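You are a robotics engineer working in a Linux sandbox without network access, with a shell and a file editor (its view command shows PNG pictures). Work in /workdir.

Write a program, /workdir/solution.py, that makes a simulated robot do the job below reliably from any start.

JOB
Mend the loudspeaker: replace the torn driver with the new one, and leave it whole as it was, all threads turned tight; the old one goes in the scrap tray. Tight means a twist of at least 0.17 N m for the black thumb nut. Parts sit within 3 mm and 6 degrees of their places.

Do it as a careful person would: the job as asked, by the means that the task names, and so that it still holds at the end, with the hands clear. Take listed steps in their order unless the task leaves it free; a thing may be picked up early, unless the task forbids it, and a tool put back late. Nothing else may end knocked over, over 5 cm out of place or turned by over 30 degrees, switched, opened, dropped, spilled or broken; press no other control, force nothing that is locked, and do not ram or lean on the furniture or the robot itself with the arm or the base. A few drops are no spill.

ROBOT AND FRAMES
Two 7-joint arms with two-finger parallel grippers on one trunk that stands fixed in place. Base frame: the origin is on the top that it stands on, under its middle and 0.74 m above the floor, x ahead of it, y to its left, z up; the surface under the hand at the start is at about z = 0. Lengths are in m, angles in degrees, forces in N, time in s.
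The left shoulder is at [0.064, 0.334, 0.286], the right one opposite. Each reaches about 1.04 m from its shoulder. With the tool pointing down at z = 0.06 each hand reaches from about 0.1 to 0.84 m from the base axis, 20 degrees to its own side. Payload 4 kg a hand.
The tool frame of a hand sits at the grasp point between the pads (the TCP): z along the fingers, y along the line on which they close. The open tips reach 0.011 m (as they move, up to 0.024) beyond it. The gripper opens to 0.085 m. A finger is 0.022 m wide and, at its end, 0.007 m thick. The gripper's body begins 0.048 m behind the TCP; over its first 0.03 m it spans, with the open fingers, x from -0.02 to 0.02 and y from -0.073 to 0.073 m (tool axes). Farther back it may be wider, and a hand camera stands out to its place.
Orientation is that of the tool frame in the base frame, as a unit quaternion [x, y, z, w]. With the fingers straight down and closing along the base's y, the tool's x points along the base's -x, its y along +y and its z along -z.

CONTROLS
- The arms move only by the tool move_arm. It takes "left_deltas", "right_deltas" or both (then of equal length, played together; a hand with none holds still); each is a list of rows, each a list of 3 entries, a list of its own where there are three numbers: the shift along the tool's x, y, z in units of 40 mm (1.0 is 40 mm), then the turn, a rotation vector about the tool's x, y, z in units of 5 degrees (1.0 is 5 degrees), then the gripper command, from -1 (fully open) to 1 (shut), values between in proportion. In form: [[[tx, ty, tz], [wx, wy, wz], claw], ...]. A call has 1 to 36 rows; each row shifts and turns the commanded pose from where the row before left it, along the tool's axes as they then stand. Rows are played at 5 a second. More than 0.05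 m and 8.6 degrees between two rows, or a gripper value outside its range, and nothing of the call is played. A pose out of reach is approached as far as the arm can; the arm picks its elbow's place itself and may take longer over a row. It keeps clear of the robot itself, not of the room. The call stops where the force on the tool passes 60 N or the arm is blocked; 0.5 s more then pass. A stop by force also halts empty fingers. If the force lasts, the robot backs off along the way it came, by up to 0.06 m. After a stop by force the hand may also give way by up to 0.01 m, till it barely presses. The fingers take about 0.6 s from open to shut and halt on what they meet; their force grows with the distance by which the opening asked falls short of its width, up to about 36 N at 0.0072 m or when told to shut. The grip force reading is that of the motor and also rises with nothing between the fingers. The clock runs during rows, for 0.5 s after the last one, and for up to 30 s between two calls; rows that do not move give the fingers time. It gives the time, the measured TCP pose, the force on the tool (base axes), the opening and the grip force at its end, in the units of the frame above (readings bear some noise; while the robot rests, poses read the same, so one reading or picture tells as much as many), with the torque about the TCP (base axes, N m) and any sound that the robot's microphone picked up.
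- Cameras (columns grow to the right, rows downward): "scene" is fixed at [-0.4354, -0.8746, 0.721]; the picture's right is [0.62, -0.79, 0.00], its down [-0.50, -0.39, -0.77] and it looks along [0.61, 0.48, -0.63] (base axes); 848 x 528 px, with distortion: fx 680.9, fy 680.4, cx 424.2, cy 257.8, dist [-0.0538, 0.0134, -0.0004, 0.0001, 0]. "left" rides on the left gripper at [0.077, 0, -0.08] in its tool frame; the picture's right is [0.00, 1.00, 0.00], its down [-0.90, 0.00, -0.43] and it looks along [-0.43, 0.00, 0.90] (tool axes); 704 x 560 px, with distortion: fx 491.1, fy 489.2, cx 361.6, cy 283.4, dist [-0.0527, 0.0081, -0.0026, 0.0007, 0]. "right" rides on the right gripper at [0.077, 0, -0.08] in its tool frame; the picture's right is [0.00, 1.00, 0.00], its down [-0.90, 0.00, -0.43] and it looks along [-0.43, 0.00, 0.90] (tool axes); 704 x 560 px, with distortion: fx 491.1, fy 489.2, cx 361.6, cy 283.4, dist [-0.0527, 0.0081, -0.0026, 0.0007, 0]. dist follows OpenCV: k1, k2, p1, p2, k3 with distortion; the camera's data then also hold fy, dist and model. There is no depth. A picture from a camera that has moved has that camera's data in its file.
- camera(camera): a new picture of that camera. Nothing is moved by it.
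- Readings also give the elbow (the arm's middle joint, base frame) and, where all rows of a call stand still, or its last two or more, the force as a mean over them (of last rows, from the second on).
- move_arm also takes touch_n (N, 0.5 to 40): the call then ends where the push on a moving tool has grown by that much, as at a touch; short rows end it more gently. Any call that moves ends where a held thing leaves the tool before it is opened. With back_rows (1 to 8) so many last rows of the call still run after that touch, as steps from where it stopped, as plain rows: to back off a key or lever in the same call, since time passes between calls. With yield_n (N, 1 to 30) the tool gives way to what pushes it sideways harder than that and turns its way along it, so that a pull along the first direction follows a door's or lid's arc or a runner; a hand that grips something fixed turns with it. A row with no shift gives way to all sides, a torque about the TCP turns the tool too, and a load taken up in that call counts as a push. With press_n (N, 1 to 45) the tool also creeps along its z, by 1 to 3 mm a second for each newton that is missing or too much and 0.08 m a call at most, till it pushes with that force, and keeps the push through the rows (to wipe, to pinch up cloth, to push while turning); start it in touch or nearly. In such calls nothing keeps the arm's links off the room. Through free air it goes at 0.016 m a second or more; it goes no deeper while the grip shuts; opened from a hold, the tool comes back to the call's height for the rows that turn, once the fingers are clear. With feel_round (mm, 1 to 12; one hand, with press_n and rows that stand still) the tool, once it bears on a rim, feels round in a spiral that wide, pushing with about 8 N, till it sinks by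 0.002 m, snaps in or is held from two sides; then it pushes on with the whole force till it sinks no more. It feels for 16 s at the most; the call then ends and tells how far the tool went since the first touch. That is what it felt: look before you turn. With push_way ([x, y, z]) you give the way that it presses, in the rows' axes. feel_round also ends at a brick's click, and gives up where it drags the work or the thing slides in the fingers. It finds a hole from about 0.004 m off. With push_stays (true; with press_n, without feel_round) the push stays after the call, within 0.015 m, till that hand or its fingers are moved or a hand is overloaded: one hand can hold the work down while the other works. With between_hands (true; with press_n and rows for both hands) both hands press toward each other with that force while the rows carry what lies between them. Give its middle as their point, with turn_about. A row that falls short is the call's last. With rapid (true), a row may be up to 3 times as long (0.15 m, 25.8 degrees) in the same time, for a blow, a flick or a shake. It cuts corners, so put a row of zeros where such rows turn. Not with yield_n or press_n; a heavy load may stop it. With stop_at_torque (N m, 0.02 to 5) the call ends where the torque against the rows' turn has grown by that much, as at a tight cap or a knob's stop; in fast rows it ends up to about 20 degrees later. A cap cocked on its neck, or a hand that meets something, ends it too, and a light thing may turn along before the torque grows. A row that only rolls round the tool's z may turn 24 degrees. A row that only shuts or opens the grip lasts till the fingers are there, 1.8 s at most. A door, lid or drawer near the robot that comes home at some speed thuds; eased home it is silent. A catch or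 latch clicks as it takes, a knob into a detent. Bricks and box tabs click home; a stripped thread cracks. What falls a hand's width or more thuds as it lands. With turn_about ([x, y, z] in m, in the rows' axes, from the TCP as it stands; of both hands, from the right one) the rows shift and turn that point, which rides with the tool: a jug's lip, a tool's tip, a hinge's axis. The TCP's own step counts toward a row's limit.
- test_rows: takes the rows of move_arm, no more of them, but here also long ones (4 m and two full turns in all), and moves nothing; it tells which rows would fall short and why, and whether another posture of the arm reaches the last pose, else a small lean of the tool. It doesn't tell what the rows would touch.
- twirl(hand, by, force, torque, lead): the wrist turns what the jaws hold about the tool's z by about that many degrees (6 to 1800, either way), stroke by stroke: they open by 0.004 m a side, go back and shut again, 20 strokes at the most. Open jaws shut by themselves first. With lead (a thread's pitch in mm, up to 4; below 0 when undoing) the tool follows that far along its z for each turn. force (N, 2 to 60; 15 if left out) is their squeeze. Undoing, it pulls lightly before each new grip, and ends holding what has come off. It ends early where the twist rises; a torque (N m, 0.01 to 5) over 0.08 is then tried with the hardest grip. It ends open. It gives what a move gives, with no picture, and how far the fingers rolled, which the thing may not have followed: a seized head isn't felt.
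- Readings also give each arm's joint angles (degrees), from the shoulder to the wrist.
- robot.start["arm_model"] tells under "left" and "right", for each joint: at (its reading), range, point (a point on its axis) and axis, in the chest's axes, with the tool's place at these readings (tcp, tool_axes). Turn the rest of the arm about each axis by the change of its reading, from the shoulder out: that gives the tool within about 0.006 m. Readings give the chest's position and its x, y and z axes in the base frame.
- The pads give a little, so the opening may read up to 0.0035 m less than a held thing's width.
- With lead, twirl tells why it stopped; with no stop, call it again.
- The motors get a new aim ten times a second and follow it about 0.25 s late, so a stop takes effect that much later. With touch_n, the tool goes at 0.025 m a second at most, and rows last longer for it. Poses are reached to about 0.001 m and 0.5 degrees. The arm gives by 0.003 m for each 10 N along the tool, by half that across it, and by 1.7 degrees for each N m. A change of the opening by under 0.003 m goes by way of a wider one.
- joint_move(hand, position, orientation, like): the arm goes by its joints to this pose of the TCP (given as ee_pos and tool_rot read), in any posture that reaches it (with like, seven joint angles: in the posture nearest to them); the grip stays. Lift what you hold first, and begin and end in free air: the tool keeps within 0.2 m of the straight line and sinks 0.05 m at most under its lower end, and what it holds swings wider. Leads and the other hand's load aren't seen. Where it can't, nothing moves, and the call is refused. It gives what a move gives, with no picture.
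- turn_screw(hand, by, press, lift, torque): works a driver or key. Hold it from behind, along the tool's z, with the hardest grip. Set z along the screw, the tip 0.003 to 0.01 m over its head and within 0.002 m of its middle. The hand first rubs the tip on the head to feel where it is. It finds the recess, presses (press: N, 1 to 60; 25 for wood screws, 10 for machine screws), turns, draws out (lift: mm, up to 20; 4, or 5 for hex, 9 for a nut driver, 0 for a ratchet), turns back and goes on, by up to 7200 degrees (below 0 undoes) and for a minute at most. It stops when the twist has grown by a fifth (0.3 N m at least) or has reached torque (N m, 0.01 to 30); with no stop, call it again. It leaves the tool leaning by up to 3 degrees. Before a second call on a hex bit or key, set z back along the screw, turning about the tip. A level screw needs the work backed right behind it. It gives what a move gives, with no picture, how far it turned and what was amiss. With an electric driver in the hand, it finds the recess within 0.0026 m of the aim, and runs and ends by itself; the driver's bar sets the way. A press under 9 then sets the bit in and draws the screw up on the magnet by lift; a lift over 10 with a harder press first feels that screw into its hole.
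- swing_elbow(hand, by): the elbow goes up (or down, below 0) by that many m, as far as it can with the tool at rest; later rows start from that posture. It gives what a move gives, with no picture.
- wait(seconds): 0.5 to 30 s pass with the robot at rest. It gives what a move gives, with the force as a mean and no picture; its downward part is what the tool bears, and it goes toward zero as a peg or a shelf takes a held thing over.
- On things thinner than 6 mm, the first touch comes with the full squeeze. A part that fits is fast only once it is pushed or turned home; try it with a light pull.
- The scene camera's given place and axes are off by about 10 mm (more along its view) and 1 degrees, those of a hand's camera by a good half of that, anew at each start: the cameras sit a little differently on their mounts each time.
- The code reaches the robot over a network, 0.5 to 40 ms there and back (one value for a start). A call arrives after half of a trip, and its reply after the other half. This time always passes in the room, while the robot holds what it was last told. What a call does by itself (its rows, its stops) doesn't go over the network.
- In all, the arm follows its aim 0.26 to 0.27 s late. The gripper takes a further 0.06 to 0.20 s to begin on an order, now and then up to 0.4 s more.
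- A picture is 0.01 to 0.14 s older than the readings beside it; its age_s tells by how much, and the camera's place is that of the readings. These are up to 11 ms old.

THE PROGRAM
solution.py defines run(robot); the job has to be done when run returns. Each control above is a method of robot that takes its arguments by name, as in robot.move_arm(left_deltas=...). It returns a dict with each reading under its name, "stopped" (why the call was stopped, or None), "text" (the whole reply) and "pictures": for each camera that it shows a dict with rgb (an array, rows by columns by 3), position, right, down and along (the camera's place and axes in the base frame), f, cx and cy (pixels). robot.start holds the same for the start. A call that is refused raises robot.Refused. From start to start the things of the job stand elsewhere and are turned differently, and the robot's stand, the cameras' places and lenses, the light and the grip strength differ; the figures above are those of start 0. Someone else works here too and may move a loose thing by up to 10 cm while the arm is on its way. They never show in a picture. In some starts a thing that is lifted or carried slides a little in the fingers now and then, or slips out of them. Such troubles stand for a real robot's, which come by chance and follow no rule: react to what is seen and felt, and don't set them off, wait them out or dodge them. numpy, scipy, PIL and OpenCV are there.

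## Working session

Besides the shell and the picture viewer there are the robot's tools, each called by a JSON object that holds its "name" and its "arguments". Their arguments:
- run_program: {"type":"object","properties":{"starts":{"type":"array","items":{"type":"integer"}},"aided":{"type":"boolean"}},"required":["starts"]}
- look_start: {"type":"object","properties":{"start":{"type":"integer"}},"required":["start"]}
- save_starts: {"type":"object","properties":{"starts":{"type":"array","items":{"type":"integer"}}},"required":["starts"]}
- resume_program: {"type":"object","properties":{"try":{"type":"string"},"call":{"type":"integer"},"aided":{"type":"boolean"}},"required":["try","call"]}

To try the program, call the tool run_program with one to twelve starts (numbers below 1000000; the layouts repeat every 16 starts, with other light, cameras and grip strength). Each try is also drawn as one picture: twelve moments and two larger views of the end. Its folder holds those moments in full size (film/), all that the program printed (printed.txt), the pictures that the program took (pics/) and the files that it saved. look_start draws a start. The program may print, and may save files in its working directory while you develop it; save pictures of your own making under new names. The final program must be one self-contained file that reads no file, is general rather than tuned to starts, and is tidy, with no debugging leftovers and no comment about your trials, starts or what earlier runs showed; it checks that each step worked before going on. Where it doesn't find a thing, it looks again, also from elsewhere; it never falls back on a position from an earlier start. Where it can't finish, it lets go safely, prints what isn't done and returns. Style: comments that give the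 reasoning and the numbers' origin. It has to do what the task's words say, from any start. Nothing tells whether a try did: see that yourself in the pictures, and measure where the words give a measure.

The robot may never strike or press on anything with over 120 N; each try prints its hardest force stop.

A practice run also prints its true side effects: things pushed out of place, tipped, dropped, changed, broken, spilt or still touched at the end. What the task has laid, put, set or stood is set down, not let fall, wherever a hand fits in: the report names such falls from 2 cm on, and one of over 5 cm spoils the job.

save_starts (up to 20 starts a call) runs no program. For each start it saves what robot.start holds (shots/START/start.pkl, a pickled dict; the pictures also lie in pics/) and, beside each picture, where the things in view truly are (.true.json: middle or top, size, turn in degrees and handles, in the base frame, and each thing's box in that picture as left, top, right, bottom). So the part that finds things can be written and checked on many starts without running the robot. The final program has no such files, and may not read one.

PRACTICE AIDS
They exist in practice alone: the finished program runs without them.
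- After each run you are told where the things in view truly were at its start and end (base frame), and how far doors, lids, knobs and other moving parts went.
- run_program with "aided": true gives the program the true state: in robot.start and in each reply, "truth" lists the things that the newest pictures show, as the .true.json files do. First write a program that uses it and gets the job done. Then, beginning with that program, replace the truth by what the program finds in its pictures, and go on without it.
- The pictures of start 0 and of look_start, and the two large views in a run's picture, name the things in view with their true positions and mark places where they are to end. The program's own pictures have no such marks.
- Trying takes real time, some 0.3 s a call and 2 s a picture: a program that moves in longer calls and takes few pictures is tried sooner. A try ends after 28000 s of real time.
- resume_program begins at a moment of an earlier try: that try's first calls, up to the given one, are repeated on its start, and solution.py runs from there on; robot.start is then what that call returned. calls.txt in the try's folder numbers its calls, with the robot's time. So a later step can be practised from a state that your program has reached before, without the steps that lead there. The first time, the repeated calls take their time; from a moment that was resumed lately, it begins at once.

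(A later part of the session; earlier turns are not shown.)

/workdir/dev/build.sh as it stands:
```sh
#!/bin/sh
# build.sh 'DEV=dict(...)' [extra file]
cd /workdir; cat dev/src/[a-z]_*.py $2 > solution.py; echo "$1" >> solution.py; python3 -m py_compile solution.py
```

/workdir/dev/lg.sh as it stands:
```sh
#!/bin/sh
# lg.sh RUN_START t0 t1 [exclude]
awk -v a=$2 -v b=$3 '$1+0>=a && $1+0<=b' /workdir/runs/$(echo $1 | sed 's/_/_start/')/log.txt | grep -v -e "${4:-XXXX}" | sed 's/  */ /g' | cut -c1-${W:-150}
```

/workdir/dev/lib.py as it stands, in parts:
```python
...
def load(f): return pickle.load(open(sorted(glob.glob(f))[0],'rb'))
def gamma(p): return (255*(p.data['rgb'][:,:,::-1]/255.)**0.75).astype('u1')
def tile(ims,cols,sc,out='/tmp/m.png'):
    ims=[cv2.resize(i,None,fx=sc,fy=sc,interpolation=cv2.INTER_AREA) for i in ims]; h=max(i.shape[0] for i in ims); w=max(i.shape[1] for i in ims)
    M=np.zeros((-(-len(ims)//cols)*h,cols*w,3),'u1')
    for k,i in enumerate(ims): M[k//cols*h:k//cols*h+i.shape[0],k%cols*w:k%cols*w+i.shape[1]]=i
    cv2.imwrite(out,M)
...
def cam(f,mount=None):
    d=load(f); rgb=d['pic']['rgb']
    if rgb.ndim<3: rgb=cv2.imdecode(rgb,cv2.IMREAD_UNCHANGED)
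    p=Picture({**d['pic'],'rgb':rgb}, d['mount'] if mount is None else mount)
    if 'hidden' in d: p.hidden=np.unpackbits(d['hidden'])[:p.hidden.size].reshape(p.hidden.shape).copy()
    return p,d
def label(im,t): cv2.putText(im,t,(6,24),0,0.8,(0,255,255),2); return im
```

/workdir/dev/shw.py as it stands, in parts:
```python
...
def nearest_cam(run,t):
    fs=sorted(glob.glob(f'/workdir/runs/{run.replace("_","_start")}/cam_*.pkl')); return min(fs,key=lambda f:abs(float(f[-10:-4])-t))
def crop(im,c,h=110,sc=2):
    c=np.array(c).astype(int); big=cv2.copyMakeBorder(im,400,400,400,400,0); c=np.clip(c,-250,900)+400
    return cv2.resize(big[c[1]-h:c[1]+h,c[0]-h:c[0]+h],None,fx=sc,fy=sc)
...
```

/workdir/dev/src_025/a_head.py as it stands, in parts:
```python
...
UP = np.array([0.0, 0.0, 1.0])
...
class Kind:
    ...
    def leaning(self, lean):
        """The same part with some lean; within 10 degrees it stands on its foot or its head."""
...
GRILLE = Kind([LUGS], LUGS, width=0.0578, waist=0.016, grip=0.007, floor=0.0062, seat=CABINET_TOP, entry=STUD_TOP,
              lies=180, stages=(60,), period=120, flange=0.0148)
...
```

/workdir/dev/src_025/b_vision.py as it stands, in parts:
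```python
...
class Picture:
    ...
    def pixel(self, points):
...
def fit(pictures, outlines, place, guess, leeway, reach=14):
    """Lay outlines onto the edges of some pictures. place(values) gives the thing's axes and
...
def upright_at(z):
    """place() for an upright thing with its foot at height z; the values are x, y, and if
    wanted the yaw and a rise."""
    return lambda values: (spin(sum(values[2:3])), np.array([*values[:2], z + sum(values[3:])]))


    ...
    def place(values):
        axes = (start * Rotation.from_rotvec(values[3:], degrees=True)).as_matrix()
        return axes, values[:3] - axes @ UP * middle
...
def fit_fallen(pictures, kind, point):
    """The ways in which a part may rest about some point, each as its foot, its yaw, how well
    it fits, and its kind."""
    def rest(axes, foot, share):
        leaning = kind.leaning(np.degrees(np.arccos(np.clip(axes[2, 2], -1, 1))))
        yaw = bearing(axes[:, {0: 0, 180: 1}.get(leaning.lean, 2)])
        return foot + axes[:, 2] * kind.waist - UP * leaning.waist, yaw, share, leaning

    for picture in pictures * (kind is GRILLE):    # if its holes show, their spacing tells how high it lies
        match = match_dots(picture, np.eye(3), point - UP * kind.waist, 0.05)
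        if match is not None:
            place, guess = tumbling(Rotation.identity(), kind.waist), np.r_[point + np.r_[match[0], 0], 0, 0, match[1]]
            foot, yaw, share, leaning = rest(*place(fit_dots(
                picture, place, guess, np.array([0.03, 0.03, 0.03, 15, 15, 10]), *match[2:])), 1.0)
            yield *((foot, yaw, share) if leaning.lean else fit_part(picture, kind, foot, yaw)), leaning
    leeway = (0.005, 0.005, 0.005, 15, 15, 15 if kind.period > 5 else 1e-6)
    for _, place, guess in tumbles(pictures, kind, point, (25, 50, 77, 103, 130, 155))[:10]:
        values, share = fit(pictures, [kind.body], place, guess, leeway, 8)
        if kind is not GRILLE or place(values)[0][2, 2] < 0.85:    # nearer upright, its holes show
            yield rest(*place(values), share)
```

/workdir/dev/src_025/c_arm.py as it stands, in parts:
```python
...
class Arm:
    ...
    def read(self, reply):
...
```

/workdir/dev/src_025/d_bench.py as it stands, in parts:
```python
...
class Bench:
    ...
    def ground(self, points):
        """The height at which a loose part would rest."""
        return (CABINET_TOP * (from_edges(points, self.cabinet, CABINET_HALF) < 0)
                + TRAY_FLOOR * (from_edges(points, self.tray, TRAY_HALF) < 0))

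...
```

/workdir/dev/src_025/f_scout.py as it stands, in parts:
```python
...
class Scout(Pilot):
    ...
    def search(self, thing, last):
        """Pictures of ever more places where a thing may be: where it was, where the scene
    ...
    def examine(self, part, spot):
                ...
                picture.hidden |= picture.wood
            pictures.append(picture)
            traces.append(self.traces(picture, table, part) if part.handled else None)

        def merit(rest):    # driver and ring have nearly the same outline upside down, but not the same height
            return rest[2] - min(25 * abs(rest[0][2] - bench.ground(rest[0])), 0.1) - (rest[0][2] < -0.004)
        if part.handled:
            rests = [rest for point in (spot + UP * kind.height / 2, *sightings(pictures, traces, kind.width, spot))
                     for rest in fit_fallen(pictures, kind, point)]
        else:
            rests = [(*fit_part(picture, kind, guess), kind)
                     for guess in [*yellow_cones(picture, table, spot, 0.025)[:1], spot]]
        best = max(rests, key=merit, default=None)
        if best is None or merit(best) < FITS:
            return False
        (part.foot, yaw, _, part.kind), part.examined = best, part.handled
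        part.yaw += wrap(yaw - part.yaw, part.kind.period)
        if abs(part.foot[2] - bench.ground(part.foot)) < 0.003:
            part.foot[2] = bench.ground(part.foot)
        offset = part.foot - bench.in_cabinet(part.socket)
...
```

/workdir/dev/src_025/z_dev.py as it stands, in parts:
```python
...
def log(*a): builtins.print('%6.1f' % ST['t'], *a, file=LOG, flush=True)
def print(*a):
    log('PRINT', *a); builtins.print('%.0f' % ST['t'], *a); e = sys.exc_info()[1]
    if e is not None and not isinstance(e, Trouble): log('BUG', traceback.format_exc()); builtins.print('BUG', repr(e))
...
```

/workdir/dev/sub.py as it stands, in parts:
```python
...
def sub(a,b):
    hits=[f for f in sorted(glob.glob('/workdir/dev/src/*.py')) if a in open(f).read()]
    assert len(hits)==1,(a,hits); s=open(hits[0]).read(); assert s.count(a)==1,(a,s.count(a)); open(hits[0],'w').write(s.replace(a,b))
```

```bash
cd /workdir; cat dev/shw.py | head -40; cat dev/sub.py; python3 - <<'E'
import pickle,collections
T=pickle.load(open('/workdir/dev/trip.pkl','rb'))
print(collections.Counter((o['name'],bool(o['x'])) for o in T))
E
cat dev/src/z_dev.py
```

```text
# shw.py run:time:name ...  crops round the true thing
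exec(open('/workdir/dev/lib.py').read())
import sys
def nearest_cam(run,t):
    fs=sorted(glob.glob(f'/workdir/runs/{run.replace("_","_start")}/cam_*.pkl')); return min(fs,key=lambda f:abs(float(f[-10:-4])-t))
def crop(im,c,h=110,sc=2):
    c=np.array(c).astype(int); big=cv2.copyMakeBorder(im,400,400,400,400,0); c=np.clip(c,-250,900)+400
    return cv2.resize(big[c[1]-h:c[1]+h,c[0]-h:c[0]+h],None,fx=sc,fy=sc)
if __name__=='__main__':
    ims=[]
    for a in sys.argv[1:]:
        run,t,name=a.split(':'); p,d=cam(nearest_cam(run,float(t)))
        c=[x for x in d['truth'] if name in x['name'] and 'centre' in x]
        if 'nut' in name: c=[x for x in c if abs(x['centre'][2]-0.104)>0.002] or c
        print(a,c[:1])
        im=gamma(p); ims.append(label(crop(im,p.pixel(np.array(c[0]['centre'])) if c else p.middle,130,1.5),a))
    tile(ims,4,1)
import glob
def sub(a,b):
    hits=[f for f in sorted(glob.glob('/workdir/dev/src/*.py')) if a in open(f).read()]
    assert len(hits)==1,(a,hits); s=open(hits[0]).read(); assert s.count(a)==1,(a,s.count(a)); open(hits[0],'w').write(s.replace(a,b))
Counter({('grille', True): 157, ('grille', False): 27, ('nut', True): 23, ('spacer', True): 20, ('torn', True): 12, ('nut', False): 4, ('torn', False): 2, ('new', True): 1, ('spacer', False): 1})


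# ================================================================ dev wrapper
import sys, pickle, time, traceback, os, json, glob, builtins
np.set_printoptions(precision=3, suppress=True, linewidth=200)
LOG = open('log.txt', 'w')
ST = dict(t=0, calls=0, pics=0, truth=[], cpu=time.process_time())
def log(*a): builtins.print('%6.1f' % ST['t'], *a, file=LOG, flush=True)
def print(*a):
    log('PRINT', *a); builtins.print('%.0f' % ST['t'], *a); e = sys.exc_info()[1]
    if e is not None and not isinstance(e, Trouble): log('BUG', traceback.format_exc()); builtins.print('BUG', repr(e))
def P(p): return '(%.1f %.1f %.1f y%.1f t%.1f)' % (*(p[:3] * 1000), *p[3:])
def mm(v): return None if v is None else np.round(np.array(v) * 1000, 1)
class Spy:
    def __init__(s, robot): s.r = robot; s.start = robot.start; s.Refused = robot.Refused
    def __getattr__(s, name):
        def call(**k):
            ST['calls'] += 1
            if ST['t'] > DEV.get('limit', 4500): raise RuntimeError('dev time limit')
            try: rep = getattr(s.r, name)(**k)
            except s.Refused as e: log('REFUSED', name, e); raise
            ST['t'] = rep.get('time_s', ST['t'])
            if name == 'camera':
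                ST['pics'] += 1; ST['truth'] = rep.get('truth', [])
            snd = [v for kk, v in rep.items() if ('sound' in kk or 'heard' in kk) and v]
            if snd: log('SOUND', snd)
            if name == 'test_rows' and 'every row' not in rep['text']: log('   test:', rep['text'][-400:].replace('\n', ' | '))
            if name == 'swing_elbow': log('   swing', k['hand'], np.round(rep[k['hand'] + '_joint angles']))
            if name == 'move_arm':
                side = 'left' if 'left_deltas' in k else 'right'; ST['stop'] = rep['stopped']
                if rep['stopped'] and 'asked' not in rep['stopped'] and 'feel_round' not in k: log('   STOP', rep['stopped'], rep[side + '_ee_pos'], rep[side + '_ft_force'], rep[side + '_gripper_width'])
                ex = [l for l in rep['text'].split('\n') if not l.startswith(('left_', 'right_', 'chest', 'time_s', 'stopped')) and 'joints allow' not in l and l.strip()]
                if ex: log('   text', ex)
                if length(np.array(rep[side + '_ft_force'])) > 9: log('   FORCE', rep[side + '_ft_force'], rep[side + '_ee_pos'])
            return rep
        return call
NAMES = {'nut': 'black thumb nut', 'grille': 'round grille', 'ring': 'red spacer ring', 'torn': 'torn driver', 'new': 'new driver'}
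def true_of(name, near):
    key = next((v for k, v in NAMES.items() if k in name), name)
    c = [t for t in ST['truth'] if key in t['name'] and 'centre' in t]
    if not c or near is None: return None
    t = min(c, key=lambda t: length(np.array(t['centre'][:2]) - near[:2]))
    ft = np.r_[t['centre'][:2], t['foot_top_z'][0]]
    if 'grille' in key: ft[:2] -= spin(t['yaw'])[:2, :2] @ [0, 0.0092 * np.cos(np.radians(t['tilt']))]
    if 'cabinet' in key: ft[:2] += spin(t['yaw'])[:2, :2] @ [0, 0.0067]
    return ft, t['yaw'], t['tilt']
def err(name, foot, yaw=None):
    t = true_of(name, foot)
    return '' if t is None else ' | err %s yaw %s tilt %s' % (mm(foot - t[0]), t[1] if yaw is None else '%.1f' % wrap(yaw - t[1]), t[2])
def spy(cls, name, text):
    old = getattr(cls, name)
    def new(s, *a, **k):
        r = old(s, *a, **k)
        try:
            t = text(s, r, *a, **k)
            if t is not None: log(' ', name, t)
        except Exception: log('LOGFAIL', name, traceback.format_exc())
        return r
    setattr(cls, name, new)
def keep(s, pic, arm):
    pickle.dump(dict(pic={**pic.data, 'rgb': cv2.imencode('.png', pic.data['rgb'])[1]}, hidden=np.packbits(pic.hidden), mount=arm.mount, p=arm.place, R=arm.axes, w=arm.width, tone=arm.tone, truth=ST['truth'],
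                     hold=arm.hold and (arm.hold.foot, arm.hold.tilt, arm.hold.turn, arm.hold.part.name, arm.hold.kind.lean)), open('cam_%06.1f.pkl' % ST['t'], 'wb'))
_fit = fit
def fit(*a, **k):
    r = _fit(*a, **k); ST['shares'] = '[%.2f]' % r[1]; return r
_init = Replan.__init__
Replan.__init__ = lambda s, *a: (log('   replan:', *a), _init(s, *a))[1]
NoWay.__init__ = lambda s, *a: (log('   noway:', *a), _init(s, *a))[1]
spy(Scout, 'look', keep)
spy(Scout, 'hints', lambda s, r, thing: [mm(x) for x in r])
spy(Pilot, 'drive', lambda s, r, arm, way, onward=(): f"{arm.side} {P(way[-1])} top {max(w[2] for w in way):.2f} q {np.round(arm.joints[:3])} elb {length(arm.elbow - arm.links(arm.pose[None])[0, 1]):.2f}")
spy(Scout, 'see_cabinet', lambda s, r, p: f"{r} {ST['shares']} {mm(s.bench.cabinet[:2])} {s.bench.cabinet[2]:.2f}" + err('cabinet', np.r_[s.bench.cabinet[:2], 0], s.bench.cabinet[2]))
spy(Scout, 'find_cabinet', lambda s, r: f"{ST['shares']} {s.bench.cabinet} tone {s.busy.tone:.3f}" + err('cabinet', np.r_[s.bench.cabinet[:2], 0], s.bench.cabinet[2]))
spy(Scout, 'see_tray', lambda s, r, p: f"{r} {ST['shares']} {s.bench.tray}" + err('scrap tray', np.r_[s.bench.tray[:2], 0], s.bench.tray[2]))
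spy(Scout, 'spot_tray', lambda s, r, p, t: f"{ST['shares']} {s.bench.tray}" + err('scrap tray', np.r_[s.bench.tray[:2], 0], s.bench.tray[2]) if r else None)
spy(Scout, 'see_part', lambda s, r, p, part: f"{part.name} {r} {ST['shares']} {mm(part.foot)}" + err(part.name, part.foot, part.yaw if part.kind is GRILLE else None))
spy(Scout, 'find_part', lambda s, r, part, near: f"{part.name} lean {part.kind.lean} yaw {part.yaw:.0f} {mm(part.foot)}" + err(part.name, part.foot))
spy(Scout, 'examine', lambda s, r, part, spot: f"{r} {mm(spot)}" + err(part.name, spot))
_ff = fit_fallen
def fit_fallen(*a):
    r = list(_ff(*a)); b = sorted(r, key=lambda x: -x[2])
    log('   fallen', mm(a[2]), ['%.2f l%d z%.0f' % (x[2], x[3].lean, x[0][2] * 1000) for x in b[:1] + [x for x in b if abs(x[3].lean - b[0][3].lean) > 20][:1]]); return r
spy(Scout, 'likely', lambda s, r, p, t, part, *a: f"{part.name} {[(round(float(v), 2), mm(x).tolist()) for v, x in sorted(r, key=lambda l: -l[0])[:3]]}" if r else None)
spy(Scout, 'see_hold', lambda s, r, arm, p: f"{arm.hold.part.name} {arm.hold.sure} {ST['shares']} sunk {arm.hold.sunk*1000:.1f} foot-plan {mm(arm.hold.foot - Hold.planned(arm.hold.part, arm.pose[4]).foot)} dtilt {arm.hold.tilt - arm.pose[4]:.1f} w {arm.width}" + err(arm.hold.part.name, arm.place + arm.axes @ arm.hold.foot))
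spy(Scout, 'calibrate', lambda s, r, arm: f"{arm.side} {mm(arm.mount[:3])} {np.degrees(arm.mount[3:])} n {ST.get('n')} rms {ST.get('rms'):.2f}")
_ls = least_squares
def least_squares(*a, **k):
    r = _ls(*a, **k); ST['rms'] = r.fun.std(); ST['n'] = len(r.fun) // 2; return r
spy(Arm, 'creep', lambda s, r, z, *a: f"{r} to {z*1000:.1f} at {P(s.measured())} f {s.force}")
spy(Job, 'plan_pick', lambda s, r, part, where, ch: f"{part.name} {where} {r[0].side} {P(r[2])} {P(r[3])} lean {part.kind.lean:.0f}->{r[5].lean:.0f}")
spy(Job, 'plan_turning', lambda s, r, nut, ch: f"{nut.name} {r[0].side} tilt {r[1].tilt:.1f} {r[2][0]:.0f}..{r[2][-1]:.0f} at {r[3]:.0f}")
spy(Job, 'stroke_ends', lambda s, r, *a: np.round(r))
spy(Arm, 'feel_round', lambda s, r: f"{P(s.measured())} {ST.get('stop')}")
spy(Arm, 'untwist', lambda s, r: np.round(s.joints))
spy(Arm, 'twist', lambda s, r: f"{r:.3f}" if r > 0.07 else None)
spy(Job, 'spin_on', lambda s, r, arm, hold, *a: f"{r} {hold.part.undone:.0f}")
spy(Job, 'stroke', lambda s, r, arm, hold, *a, **k: f"{r} {hold.part.undone:.0f} off {mm(arm.place - arm.pose[:3])} f {arm.force} q3 {arm.joints[2]:.0f} w {arm.width}" if r or DEV.get('strokes') else None)
spy(Job, 'shut', lambda s, r, arm, part: f"{part.name} w {arm.width}" if part.kind.lean else None)
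_drive = Pilot.drive
def drive(s, arm, way, onward=()):
    rng = ST.setdefault('rng', np.random.default_rng(int(s.robot.start['pictures']['scene']['f'] * 1000)))
    key = (ST.get('step'), arm.hold and arm.hold.part.name)
    if arm.hold and DEV.get('drop') and key not in ST.setdefault('dropped', set()):
        ST['dropped'].add(key)
        if rng.random() < DEV['drop']:
            arm.move(*way[:rng.integers(1, len(way))])
            if DEV.get('lift'): s.rise(arm, arm.pose[2] + rng.choice(DEV['lift']))
            log('INJECT DROP', arm.hold.part.name, mm(arm.place + arm.axes @ arm.hold.foot))
            arm.grip(arm.width + 0.012); arm.grip(0)
            raise Dropped('it left the fingers (injected)')
    return _drive(s, arm, way, onward)
Pilot.drive = drive
def save(job, k):
    b = job.bench
    pickle.dump(dict(k=k, calls=ST['calls'], bench={n: getattr(b, n) for n in ('cabinet', 'tray', 'shunned', 'open_spots', 'covered', 'steepest')}, empty=np.packbits(b.empty),
                     parts=[(p.mounted, p.foot, p.yaw, p.undone) for p in b.parts], arms=[(a.mount, a.tone, a.opening) for a in job.arms], busy=job.busy and job.busy.side,
                     where=[a.place for a in job.arms]), open('state_%02d.pkl' % k, 'wb'))
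def restore(job, d):
    b = job.bench; b.__dict__.update(d['bench']); b.empty = np.unpackbits(d['empty'])[:b.empty.size].reshape(b.empty.shape) > 0
    for p, v in zip(b.parts, d['parts']): p.mounted, p.foot, p.yaw, p.undone = v
    for a, v in zip(job.arms, d['arms']): a.mount, a.tone, a.opening = v
    job.busy = next((a for a in job.arms if a.side == d['busy']), None); b.refresh()
def run(robot):
    job = Job(Spy(robot)); steps = job.steps(); first = 0; ST['t'] = robot.start['time_s']
    if DEV.get('state'):
        ds = [pickle.load(open(f, 'rb')) for f in glob.glob(DEV['state'])]
        d = min(ds, key=lambda d: sum(length(a.place - w) for a, w in zip(job.arms, d['where']))); restore(job, d); first = d['k']
    def wrapped(k, name, step):
        def go():
            ST['step'] = k; log('STEP', k, name, 'calls', ST['calls'], 'cpu %.0f' % (time.process_time() - ST['cpu'])); save(job, k)
            step()
        return name, go
    chosen = []
    for k, s in enumerate(steps):
        if k >= first and k in DEV.get('steps', range(99)):
            chosen += [wrapped(k, *s)] + [('extra %d' % k, partial(f, job)) for f in DEV.get('after', {}).get(k, [])]
    job.steps = lambda: chosen + ([('probe', lambda: probe(job))] if DEV.get('probe') else [])
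    try: job.mend()
    except Exception: log(traceback.format_exc()); builtins.print(traceback.format_exc()[-600:])
    save(job, 99); log('END calls', ST['calls'], 'pics', ST['pics'], 'cpu %.0f' % (time.process_time() - ST['cpu']))
```

```bash
cd /workdir; python3 - <<'E'
exec(open('/workdir/dev/sub.py').read())
sub('''            yield rest(*place(values), share)

''','''            yield rest(*place(values), share)


def fit_settled(pictures, kind, foot, yaw):
    """The same for the way of resting on level ground that is nearest to a fallen kind's. With
    fewer values to fit, it meets fewer edges by chance; so it counts for a tenth more."""
    level = kind.leaning(min((0, kind.lies, 180), key=lambda lean: abs(lean - kind.lean)))
    values, share = fit(pictures, [level.body], upright_at(foot[2]), np.r_[foot[:2], yaw],
                        (0.005, 0.005, 15 if level.period > 5 else 1e-6), 8)
    return np.r_[values[:2], foot[2]], values[2], 1.1 * share, level

''')
sub('''                     for rest in fit_fallen(pictures, kind, point)]
''','''                     for rest in fit_fallen(pictures, kind, point)]
            rests += [fit_settled(pictures, fallen, np.r_[foot[:2], bench.ground(foot)], yaw)
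                      for foot, yaw, _, fallen in sorted(rests, key=merit)[-4:] if kind is not GRILLE]
''')
E
cat dev/lib.py | head -20; sh dev/build.sh 'DEV=dict()'; (python3 dev/exb.py nut,torn,new,spacer 0/2 > /tmp/e0.txt 2>&1 &) ; python3 dev/exb.py nut,torn,new,spacer 1/2; sleep 20; cat /tmp/e0.txt
```

```text
import glob,pickle,json,os,time
exec(''.join(open(f).read() for f in sorted(glob.glob('/workdir/dev/src/[a-y]_*.py'))))
np.set_printoptions(precision=2, suppress=True, linewidth=200)
def load(f): return pickle.load(open(sorted(glob.glob(f))[0],'rb'))
def gamma(p): return (255*(p.data['rgb'][:,:,::-1]/255.)**0.75).astype('u1')
def tile(ims,cols,sc,out='/tmp/m.png'):
    ims=[cv2.resize(i,None,fx=sc,fy=sc,interpolation=cv2.INTER_AREA) for i in ims]; h=max(i.shape[0] for i in ims); w=max(i.shape[1] for i in ims)
    M=np.zeros((-(-len(ims)//cols)*h,cols*w,3),'u1')
    for k,i in enumerate(ims): M[k//cols*h:k//cols*h+i.shape[0],k%cols*w:k%cols*w+i.shape[1]]=i
    cv2.imwrite(out,M)
def draw(im,p,outlines,axes,foot,col=(0,255,0)):
    for o in outlines:
        for u in p.pixel(rim_points(p,o,axes,foot)[0]@axes.T+foot): cv2.circle(im,tuple(np.clip(np.rint(u),-9,9999).astype(int).tolist()),1,col,-1)
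    return im
def truths(i):
    d={}
    for j in [k for k in map(int,os.listdir('/workdir/shots')) if k%16==i%16]:
      for f in ('scene','left','right'):
        for x in json.load(open(f'/workdir/shots/{j}/pics/000_{f}.true.json'))['things']:
            if 'centre' in x: d[x['name']]=x
WRONG spacer 022_start201 1405.6 None (array([ 360.73, -558.54,    6.5 ]), 180)
MISS nut 025_start238 1617.4 ([0.245, -0.173, 0.015], 0) False
Counter({'ok': 29, 'WRONG': 1, 'MISS': 1}) 211s
Counter({'ok': 32}) 225s
```

```bash
cd /workdir; cat > /tmp/look.py <<'E'
exec(open('/workdir/dev/shw.py').read().split("if __name__")[0])
T=load('/workdir/dev/trip.pkl'); ims=[]
for o in T:
    if (o['run'][-12:],o['t']) in (('022_start201',1405.6),('025_start238',1617.4)):
        print(o['run'],o['t'],o['spot'],o['x'],[(t['name'],t['centre'],t['tilt']) for t in o['others']])
        for f in o['files']:
            p,d=cam(f); ims.append(crop(gamma(p),p.pixel(o['spot']+UP*0.015),130,1.5))
tile(ims,3,1)
E
python3 /tmp/look.py
```

```text
Traceback (most recent call last):
  File "/tmp/look.py", line 8, in <module>
    tile(ims,3,1)
    ~~~~^^^^^^^^^
  File "<string>", line 7, in tile
ValueError: max() iterable argument is empty
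```

View /tmp/m.png

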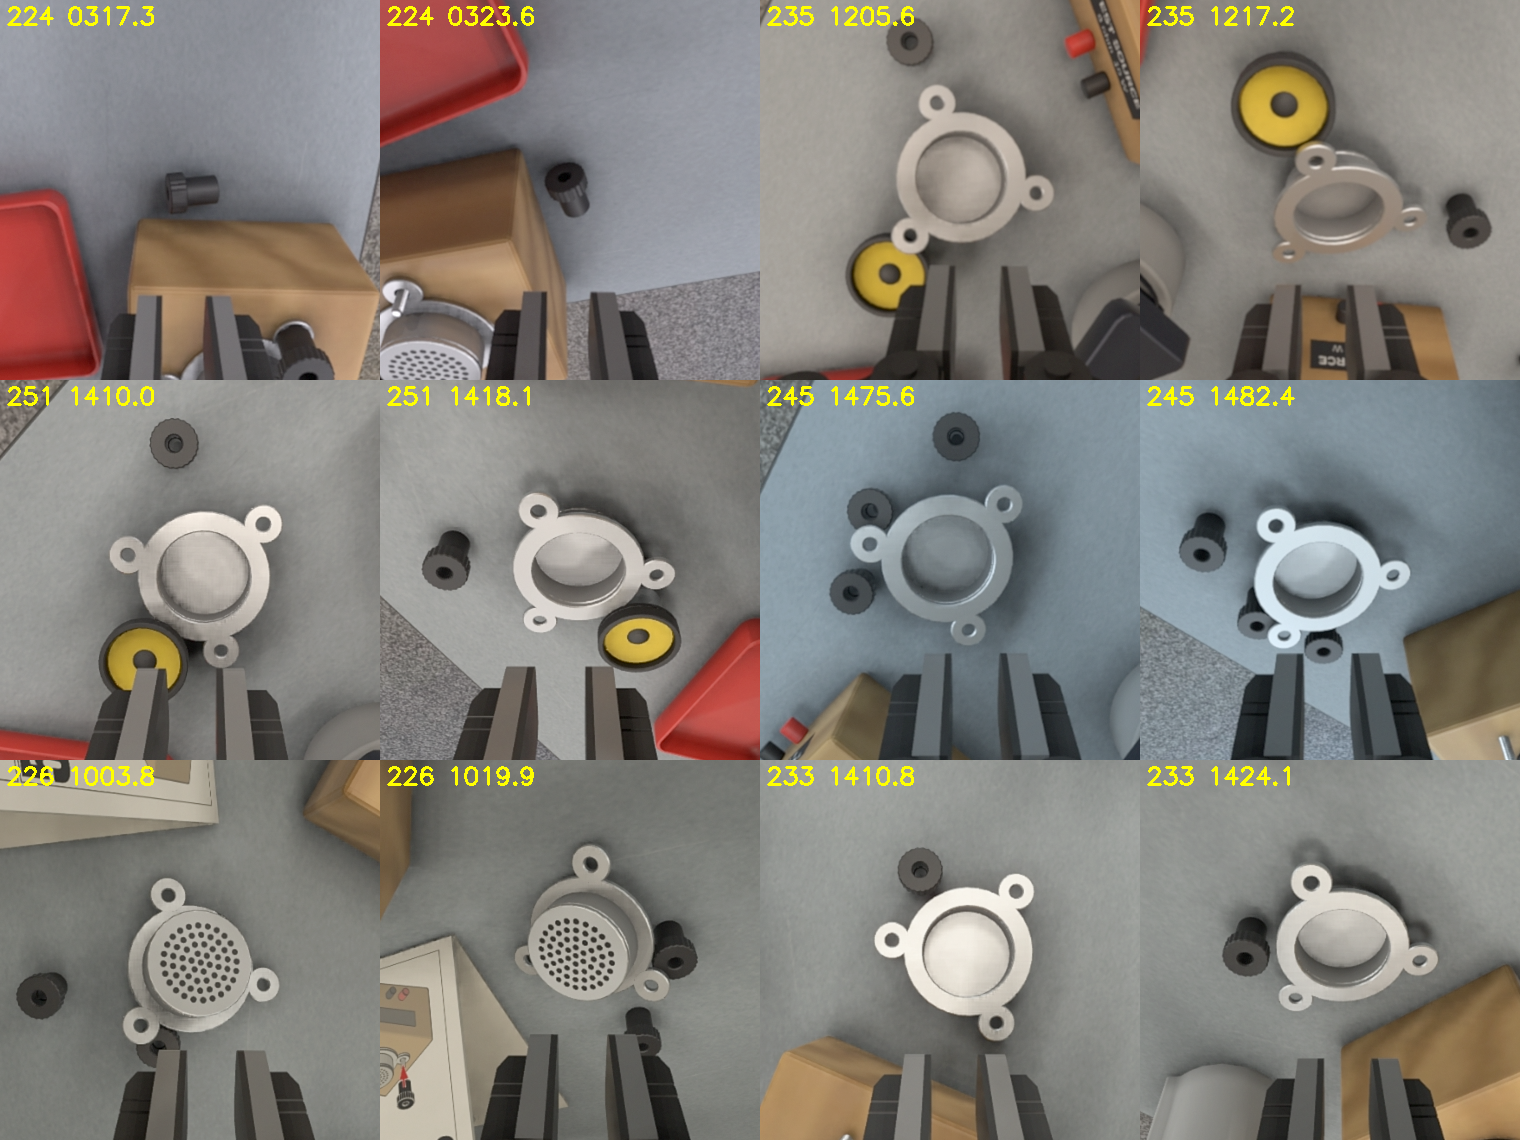

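```bash
cd /workdir; sed -i "s/if (o\['run'\]\[-12:\],o\['t'\]) in/if (o['run'][-12:],float(o['t'])) in/" /tmp/look.py; python3 /tmp/look.py
```

```text
/workdir/runs/022_start201 1405.6 [ 0.36 -0.56  0.  ] None []
/workdir/runs/025_start238 1617.4 [ 0.29 -0.2   0.09] {'name': 'black thumb nut', 'centre': [0.245, -0.173, 0.015], 'size': [0.025, 0.025, 0.03], 'yaw': 142.0, 'tilt': 0, 'foot_top_z': [0.0, 0.03]} [('loudspeaker cabinet', [0.251, -0.266, 0.051], 0), ('new driver', [0.252, -0.259, 0.078], 0), ('red spacer ring', [0.251, -0.259, 0.099], 0), ('round grille', [0.252, -0.251, 0.097], 0), ('black thumb nut', [0.251, -0.215, 0.104], 0), ('black thumb nut', [0.2, -0.06, 0.015], 0), ('loudspeaker leaflet', [0.499, -0.113, 0.133], 0), ('scrap tray', [0.39, -0.419, 0.013], 0), ('torn driver', [0.39, -0.418, 0.023], 0)]
```

View /tmp/m.png

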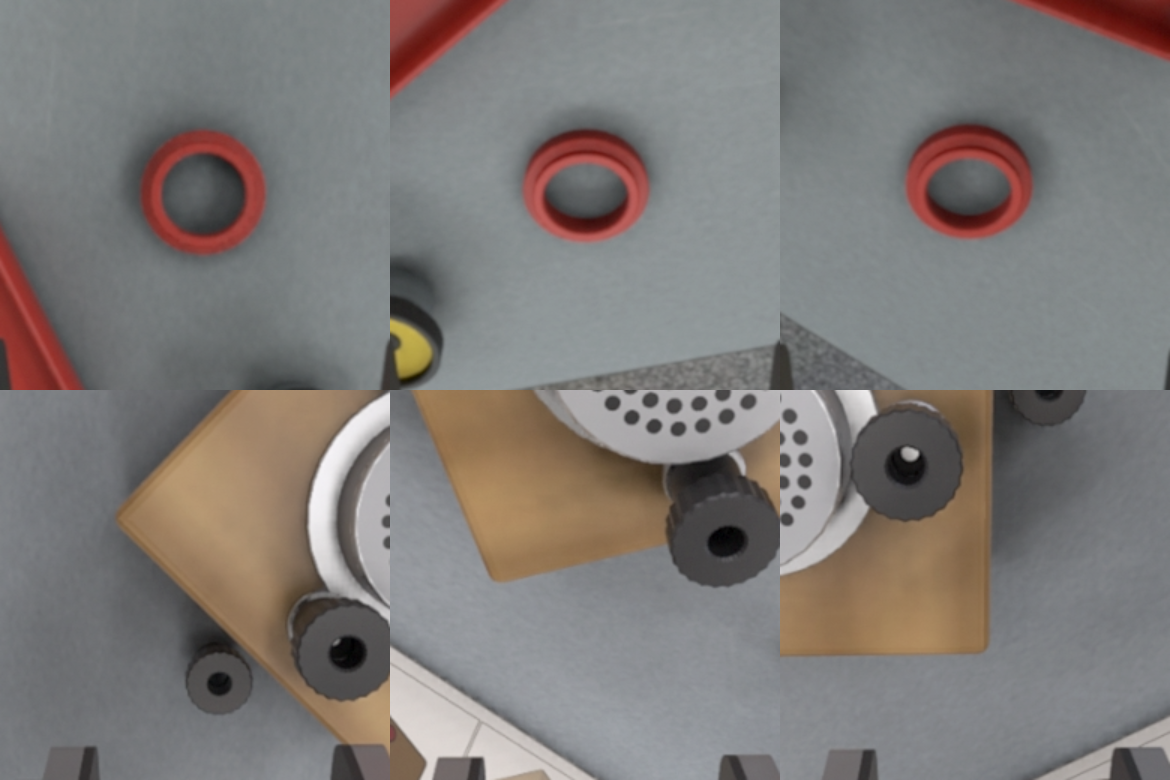

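```bash
cd /workdir; cat > /tmp/sc.py <<'E'
import re,glob,numpy as np
R=[]
for f in glob.glob('runs/02[0-5]_*/log.txt')+glob.glob('runs/01[5-9]_*/log.txt'):
    for l in open(f):
        m=re.search(r'see_cabinet (\w+) \[([\d.]+)\].*err \[([^\]]*)\] yaw ([-\d.]+)',l)
        if m:
            e=np.array(m.group(3).split(),float); R.append((float(m.group(2)),np.hypot(*e[:2]),abs(float(m.group(4))),m.group(1),f[5:17],l.split()[0]))
print(len(R)); s=np.array([r[0] for r in R]); print(np.histogram(s,[0,.4,.5,.55,.6,.65,.7,.75,.8,.85,.9,1.01])[0])
for r in sorted(R):
    if r[0]<0.76 or r[1]>2.2 or r[2]>1.5: print(r[0],'%.1f %.1f'%r[1:3],*r[3:])
E
python3 /tmp/sc.py | head -90
```

```text
1578
[   1    1    0    1    2    4    2    9   30  123 1405]
0.29 17.0 0.0 False 025_start251 854.8
0.49 13.4 2.9 False 016_start0/l 469.6
0.59 17.0 0.0 True 025_start251 703.9
0.61 10.5 0.4 True 016_start14/ 390.4
0.62 4.4 0.1 True 016_start0/l 439.8
0.65 1.2 0.1 True 016_start0/l 429.0
0.66 5.1 0.4 True 016_start14/ 399.2
0.69 1.7 0.1 True 025_start231 1202.3
0.69 1.8 0.3 True 020_start175 1089.8
0.71 0.3 0.6 True 023_start214 1321.6
0.74 2.1 0.4 True 016_start14/ 106.5
0.82 7.0 0.3 True 021_start176 100.1
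0.86 2.2 0.2 True 019_start9/l 109.0
0.86 2.8 0.8 True 025_start236 164.7
0.86 4.0 0.2 True 018_start12/ 77.0
0.88 2.3 0.3 True 021_start190 121.9
0.89 2.3 0.7 True 019_start12/ 101.1
0.89 3.4 0.0 True 022_start194 131.9
0.91 2.7 0.4 True 018_start12/ 97.5
0.92 2.2 0.1 True 023_start209 116.0
0.92 2.3 0.2 True 016_start14/ 410.7
0.92 2.7 0.6 True 019_start12/ 114.0
0.93 2.2 0.2 True 017_start121 1098.0
0.93 2.2 0.2 True 020_start163 164.9
0.93 2.3 0.4 True 018_start12/ 2077.9
0.93 2.5 0.3 True 017_start124 130.9
0.93 2.6 0.5 True 018_start12/ 101.3
0.93 2.7 0.1 True 017_start131 85.5
0.93 3.7 0.3 True 018_start12/ 72.8
0.94 2.2 0.3 True 025_start233 96.8
0.94 2.3 0.2 True 021_start186 82.6
0.94 2.4 0.2 True 017_start131 79.0
0.94 3.0 0.3 True 017_start124 117.7
0.94 3.1 0.5 True 018_start12/ 89.1
0.95 2.3 0.1 True 022_start194 141.1
0.95 2.4 0.5 True 025_start236 126.2
0.95 3.2 0.5 True 019_start12/ 119.6
0.96 2.3 0.0 True 022_start202 139.9
0.96 2.3 0.3 True 016_start14/ 83.9
0.96 2.7 0.7 True 019_start12/ 71.2
0.97 2.3 0.1 True 017_start131 71.9
0.97 2.4 0.2 True 017_start121 132.3
0.97 2.6 0.5 True 022_start197 117.8
0.97 2.7 0.2 True 017_start131 99.5
0.97 3.2 0.5 True 019_start12/ 79.5
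0.97 3.3 0.4 True 018_start12/ 80.6
0.98 2.2 0.2 True 021_start178 88.9
0.98 2.2 0.1 True 025_start233 86.3
0.98 2.3 0.1 True 019_start10/ 121.1
0.98 2.3 0.2 True 025_start229 2257.8
0.98 2.4 0.4 True 017_start124 95.0
0.98 2.7 0.3 True 016_start14/ 97.4
0.99 2.6 0.3 True 021_start178 99.4
1.0 2.2 0.2 True 017_start131 68.0
1.0 2.2 0.4 True 022_start202 1854.9
1.0 2.2 0.3 True 018_start6/l 71.3
1.0 2.2 0.6 True 017_start124 112.0
1.0 2.3 0.1 True 021_start186 93.3
1.0 2.4 0.2 True 020_start163 109.2
1.0 2.5 0.2 True 018_start6/l 67.2
1.0 2.6 0.4 True 018_start12/ 68.2
1.0 2.8 0.4 True 025_start251 167.2
1.0 3.3 0.3 True 017_start124 126.2
```

```bash
cd /workdir; W=170 sh dev/lg.sh 025_251 690 730; echo; W=170 sh dev/lg.sh 025_251 850 890; cat > /tmp/look.py <<'E'
exec(open('/workdir/dev/shw.py').read().split("if __name__")[0])
ims=[]
for run,t in (('025_251',703.9),('025_251',854.8),('025_231',1202.3),('020_175',1089.8),('023_214',1321.6),('021_176',100.1)):
    p,d=cam(nearest_cam(run,t)); im=gamma(p); im[p.hidden>0]=im[p.hidden>0]//2+np.array([60,0,60],'u1'); ims.append(label(im,'%s %s'%(run,t)))
tile(ims,3,0.7)
E
python3 /tmp/look.py
```

```text
 695.9 STOP stopped in row 1 (left hand): the held thing left the tool; the commanded pose is now the measured one [0.0676, -0.2056, 0.1362] [-1.0, -0.4, -1.3] 0.0002
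 695.9 PRINT Trying to take off nut 1: it left the fingers
 698.8 STEP 1 take off nut 1 calls 437 cpu 33
 698.8 plan_turning nut 1 left tilt -5.0 -9..63 at 47
 702.5 drive left (66.7 -205.7 171.1 y46.7 t-5.0) top 0.20 q [93. 35. 10.] elb 0.02
 702.5 test: left hand would fall short: row 6, 7, 8 (row 6: the arm would meet the other arm; short by 0.0 m and 4.0 degrees; no clear posture reaches the last pose from
 702.5 stroke_ends [23. 63.]
 703.9 see_cabinet True [0.59] [ 92.3 -167.8] 142.96 | err [10.3 13.5 0. ] yaw -0.0 tilt 0
 710.4 creep False to 136.1 at (66.9 -201.5 135.6 y46.6 t-4.8) f [-0.4 -0.3 0.9]
 711.5 PRINT Trying to take off nut 1: the fingers shut to 0.000 on nut 1
 714.5 STEP 1 take off nut 1 calls 452 cpu 33
 727.2 drive left (65.8 -143.9 335.7 y-90.0 t25.0) top 0.34 q [ 80. 6. -11.] elb 0.01
 727.2 likely nut 1 [(0.72, [43.1, -212.1, 85.0]), (0.71, [121.7, -187.4, 85.0]), (0.62, [75.8, -180.3, 85.0])]

 854.8 drive left (135.9 -173.2 170.2 y-185.4 t0.0) top 0.20 q [ 69. 36. -20.] elb 0.06
 854.8 stroke_ends [-241. -49.]
 854.8 see_cabinet False [0.29] [ 92.3 -167.8] 142.96 | err [10.3 13.5 0. ] yaw -0.0 tilt 0
 862.6 drive left (121.8 -116.7 335.7 y-120.0 t25.0) top 0.34 q [ 56. 8. -15.] elb 0.02
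 862.6 find_cabinet [0.99] [ 0.082 -0.182 142.921] tone 0.020 | err [ 0.1 -0.3 0. ] yaw -0.1 tilt 0
 862.6 replan: the cabinet was moved
 862.6 plan_turning nut 2 left tilt 0.0 -59..77 at 21
 875.8 drive left (125.7 -187.1 170.2 y21.2 t0.0) top 0.34 q [91. 36. 14.] elb 0.03
 875.8 stroke_ends [-59. 77.]
 875.8 see_cabinet True [0.93] [ 82.2 -181.3] 142.93 | err [0.3 0. 0. ] yaw -0.1 tilt 0
 882.6 creep False to 135.2 at (126.6 -185.4 135.4 y21.3 t0.0) f [-0.5 0.3 0.2]
```

View /tmp/m.png

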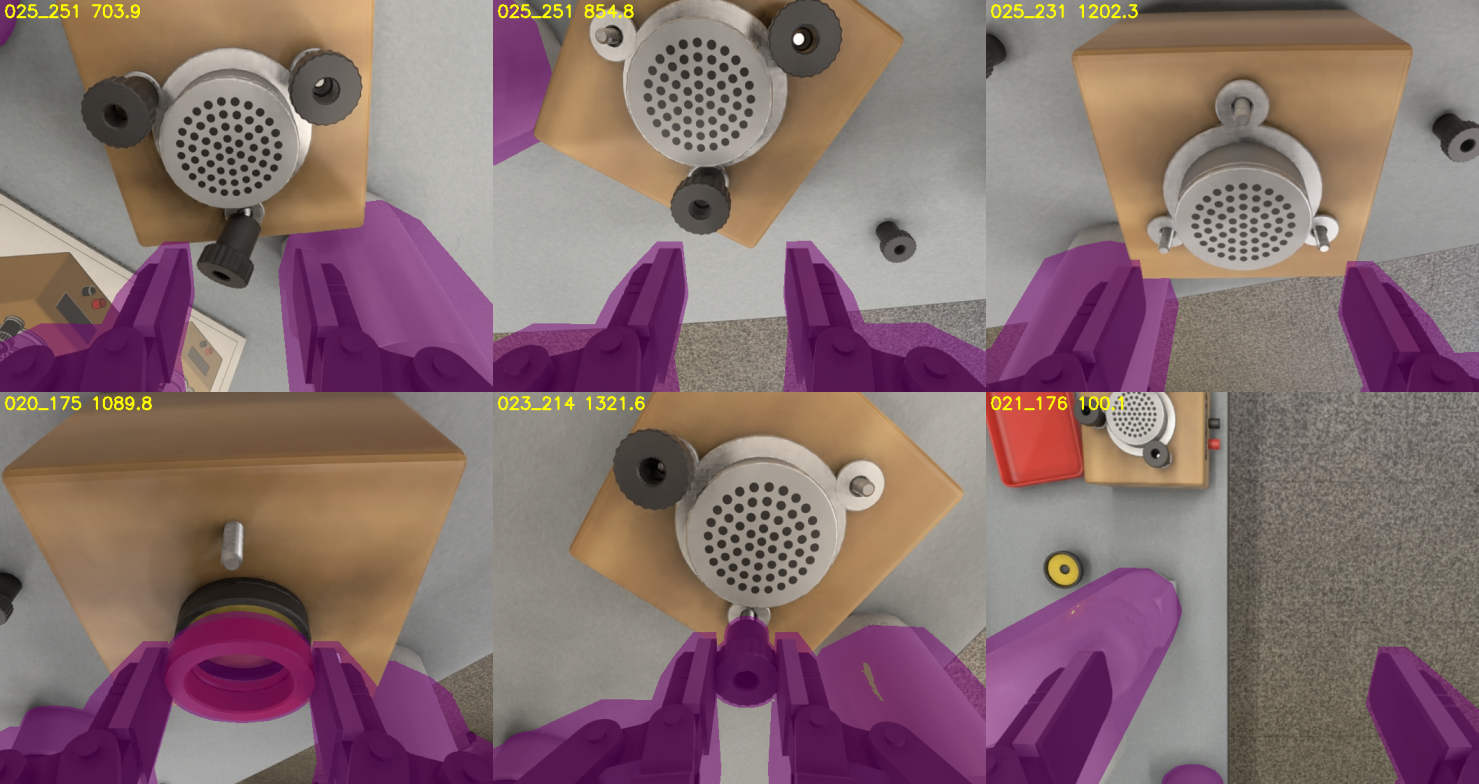

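```bash
cd /workdir; W=170 sh dev/lg.sh 025_251 150 700 | grep -v -e drive -e plan_ | tail -22; W=170 sh dev/lg.sh 025_251 727 850 | grep -v -e drive; grep -c "the cabinet was moved\|the goal was moved" runs/0[12]*/log.txt | grep -v ":0"
```

```text
 167.2 swing right [-29. -42. 29. 114. 19. 104. -35.]
 167.2 see_cabinet True [1.00] [ 92.3 -175.3] 144.37 | err [ 0.3 -2.8 0. ] yaw 0.4 tilt 0
 179.7 see_cabinet True [0.96] [ 92.9 -173.9] 144.26 | err [ 0.9 -1.5 0. ] yaw 0.3 tilt 0
 194.0 swing right [ 45. -15. -33. 116. -0. 52. -18.]
 197.9 examine True [169.4 41.4 0. ] | err [1.4 0.4 0. ] yaw 89.0 tilt 0
 197.9 STEP 1 take off nut 1 calls 105 cpu 27
 230.7 swing left [ 64. 38. -3. 81. -26. 76. 125.]
 266.8 swing left [ 97. 39. 24. 80. -17. 64. -145.]
 266.8 calibrate left [4.6 0.7 4.3] [ 0.106 -0.217 0.347] n 492 rms 0.40
 266.8 replan: the arm has been elsewhere meanwhile
 272.9 test: left hand would fall short: row 4, 5, 6, 7 (row 4: the arm would meet the robot's body; short by 0.0 m and 4.0 degrees; no clear posture reaches the last pos
 272.9 test: left hand would fall short: row 4, 5, 6, 7 (row 4: the arm would meet the other arm; short by 0.0 m and 7.0 degrees; no clear posture reaches the last pose f
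 272.9 stroke_ends [31. 63.]
 274.3 see_cabinet True [0.83] [ 92.3 -172.6] 143.90 | err [ 0.2 -0.2 0. ] yaw -0.1 tilt 0
 280.8 creep False to 136.1 at (68.5 -207.3 135.9 y38.7 t-4.8) f [ 0.2 -0.8 -1.1]
 695.9 STOP stopped in row 1 (left hand): the held thing left the tool; the commanded pose is now the measured one [0.0676, -0.2056, 0.1362] [-1.0, -0.4, -1.3] 0.0002
 695.9 PRINT Trying to take off nut 1: it left the fingers
 698.8 STEP 1 take off nut 1 calls 437 cpu 33
 727.2 likely nut 1 [(0.72, [43.1, -212.1, 85.0]), (0.71, [121.7, -187.4, 85.0]), (0.62, [75.8, -180.3, 85.0])]
 766.3 fallen [ 43.1 -212.1 100. ] ['0.94 l32 z93', '0.42 l77 z95']
 766.3 fallen [ 46.1 -217.6 112.2] ['0.95 l32 z93', '0.45 l75 z95']
 766.3 fallen [ 48.6 -222.4 88.1] ['0.41 l41 z84', '0.41 l144 z73']
 766.3 examine True [ 43.1 -212.1 85. ] | err [-4.9 4.9 -4. ] yaw -125.0 tilt 32
 766.3 find_part nut 1 lean 32.09844141935513 yaw 186 [ 43. -218. 93.4] | err [-5. -1. 4.4] yaw -125.0 tilt 32
 766.3 plan_pick nut 1 on the table left (32.3 -219.1 134.0 y6.0 t36.0) (219.8 -58.8 43.7 y-80.0 t3.9) lean 32->0
 784.6 test: left hand would fall short: row 13, 14, 15, 16, 17, 18, 19, 20, 21, 22, 23, 24 (row 13: the arm would meet the robot's body; short by 0.001 m and 13.0 degree
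 784.6 replan: the robot would fall short
 784.6 plan_pick nut 1 on the table left (32.3 -219.1 134.0 y6.0 t36.0) (219.8 -58.8 43.7 y-80.0 t3.9) lean 32->0
 809.1 see_part nut 1 True [0.97] [ 42.4 -217.6 93.4] | err [-5.6 -0.6 4.4] yaw -125.0 tilt 32
 817.0 creep False to 134.0 at (32.1 -218.6 132.9 y6.3 t35.9) f [-0.1 -0.2 -0.1]
 818.2 shut nut 1 w 0.0245
 820.2 see_hold nut 1 False [0.97] sunk 0.0 foot-plan [ 0.6 0. -1.3] dtilt 0.0 w 0.0245 | err [-5.2 -1. 3.9] yaw -125.0 tilt 32
 835.1 swing left [ 60. 32. -10. 113. 8. 32. 6.]
 835.1 see_hold nut 1 True [0.89] sunk 0.0 foot-plan [ 0.1 -0.1 1.1] dtilt 0.5 w 0.0245 | err [0.6 0.1 0.7] yaw 145.0 tilt 2
 839.3 creep True to 36.0 at (219.3 -57.3 42.1 y-80.1 t4.4) f [ 0.5 0.2 -0.2]
 842.2 see_part nut 1 True [1.00] [219.2 -60.1 0. ] | err [ 0.2 -1.1 0. ] yaw 145.0 tilt 0
 842.2 STEP 2 take off nut 2 calls 502 cpu 50
 842.2 plan_turning nut 2 left tilt 0.0 -241..-49 at -185
 848.7 swing left [68. 25. -6. 95. 1. 59. 51.]
runs/016_start0/log.txt:2
runs/020_start167/log.txt:1
runs/023_start210/log.txt:1
runs/025_start234/log.txt:1
runs/025_start238/log.txt:1
runs/025_start251/log.txt:1
```

```bash
cd /workdir; cat > /tmp/dr.py <<'E'
import re,glob,numpy as np
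R=[]
for f in sorted(glob.glob('runs/02[0-5]_*/log.txt')+glob.glob('runs/01[7-9]_*/log.txt')):
    last=None; ends=None; step=None; pend=None
    for l in open(f):
        m=re.search(r'STEP (\d+)',l)
        if m: step=int(m.group(1))
        m=re.search(r'stroke_ends \[\s*([-\d.]+)\s+([-\d.]+)',l)
        if m: ends=(float(m.group(1)),float(m.group(2)),step)
        m=re.search(r'see_cabinet \w+ \[[\d.]+\] \[([^\]]*)\] ([-\d.]+) \| err \[([^\]]*)\] yaw ([-\d.]+)',l)
        if m:
            p=np.array(m.group(1).split(),float)-np.array(m.group(3).split(),float)[:2]; y=float(m.group(2))-float(m.group(4)); t=float(l.split()[0])
            if last is not None and last[3] and t-last[2]>60: R.append((np.hypot(*(p-last[0])),y-last[1],ends[1]-ends[0] if ends[2]>9 else last[3][1]-last[3][0],last[4],f[5:17],last[2],t,ends))
            last=(p,y,t,ends,step)
R=[r for r in R if r[3] in (1,2,3,10,11,12)]
print(len(R))
for r in sorted(R,key=lambda r:-r[0])[:22]: print('%.1f mm %.1f deg stroke %d step %d'%r[:4],*r[4:7])
print('short'); 
for r in R:
    if r[2]<70: print('%.1f mm %.1f deg stroke %d step %d'%r[:4],*r[4:7])
E
python3 /tmp/dr.py
```

```text
271
18.5 mm -11.9 deg stroke 192 step 11 017_start143 1514.1 1878.8
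17.8 mm -9.0 deg stroke 32 step 1 020_start171 218.6 695.8
13.5 mm -1.0 deg stroke 32 step 1 025_start251 274.3 703.9
9.3 mm -0.9 deg stroke 32 step 1 023_start219 296.7 781.7
8.0 mm -2.0 deg stroke 88 step 2 020_start160 317.1 659.1
7.6 mm 5.0 deg stroke 88 step 2 023_start208 316.0 576.7
6.6 mm -1.1 deg stroke 80 step 11 020_start160 1326.7 1637.0
6.3 mm -1.0 deg stroke 32 step 1 025_start235 237.5 700.1
5.3 mm 3.0 deg stroke 88 step 2 022_start192 308.2 581.7
4.4 mm 1.9 deg stroke 192 step 1 017_start121 154.5 474.9
4.1 mm 5.0 deg stroke 104 step 2 021_start176 372.7 724.9
3.6 mm -0.1 deg stroke 192 step 12 023_start215 1605.0 1849.0
3.5 mm 2.0 deg stroke 160 step 2 017_start112 340.0 542.8
3.1 mm -1.0 deg stroke 192 step 10 017_start143 1112.0 1512.3
3.1 mm -0.1 deg stroke 192 step 10 025_start237 1606.8 1864.2
2.8 mm -1.1 deg stroke 80 step 3 020_start161 669.1 996.0
2.8 mm -2.0 deg stroke 192 step 11 017_start112 1198.5 1415.5
2.8 mm -0.0 deg stroke 192 step 1 025_start236 202.4 492.8
2.7 mm 1.0 deg stroke 160 step 3 022_start199 669.3 895.2
2.7 mm 2.0 deg stroke 160 step 3 025_start231 663.8 920.6
2.6 mm -4.1 deg stroke 192 step 12 023_start223 1865.9 1935.8
2.4 mm 1.0 deg stroke 192 step 2 023_start216 367.5 574.4
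short
17.8 mm -9.0 deg stroke 32 step 1 020_start171 218.6 695.8
1.0 mm -0.1 deg stroke 40 step 1 021_start187 262.7 369.3
9.3 mm -0.9 deg stroke 32 step 1 023_start219 296.7 781.7
6.3 mm -1.0 deg stroke 32 step 1 025_start235 237.5 700.1
13.5 mm -1.0 deg stroke 32 step 1 025_start251 274.3 703.9
0.0 mm 0.0 deg stroke 40 step 1 025_start251 703.9 854.8
```

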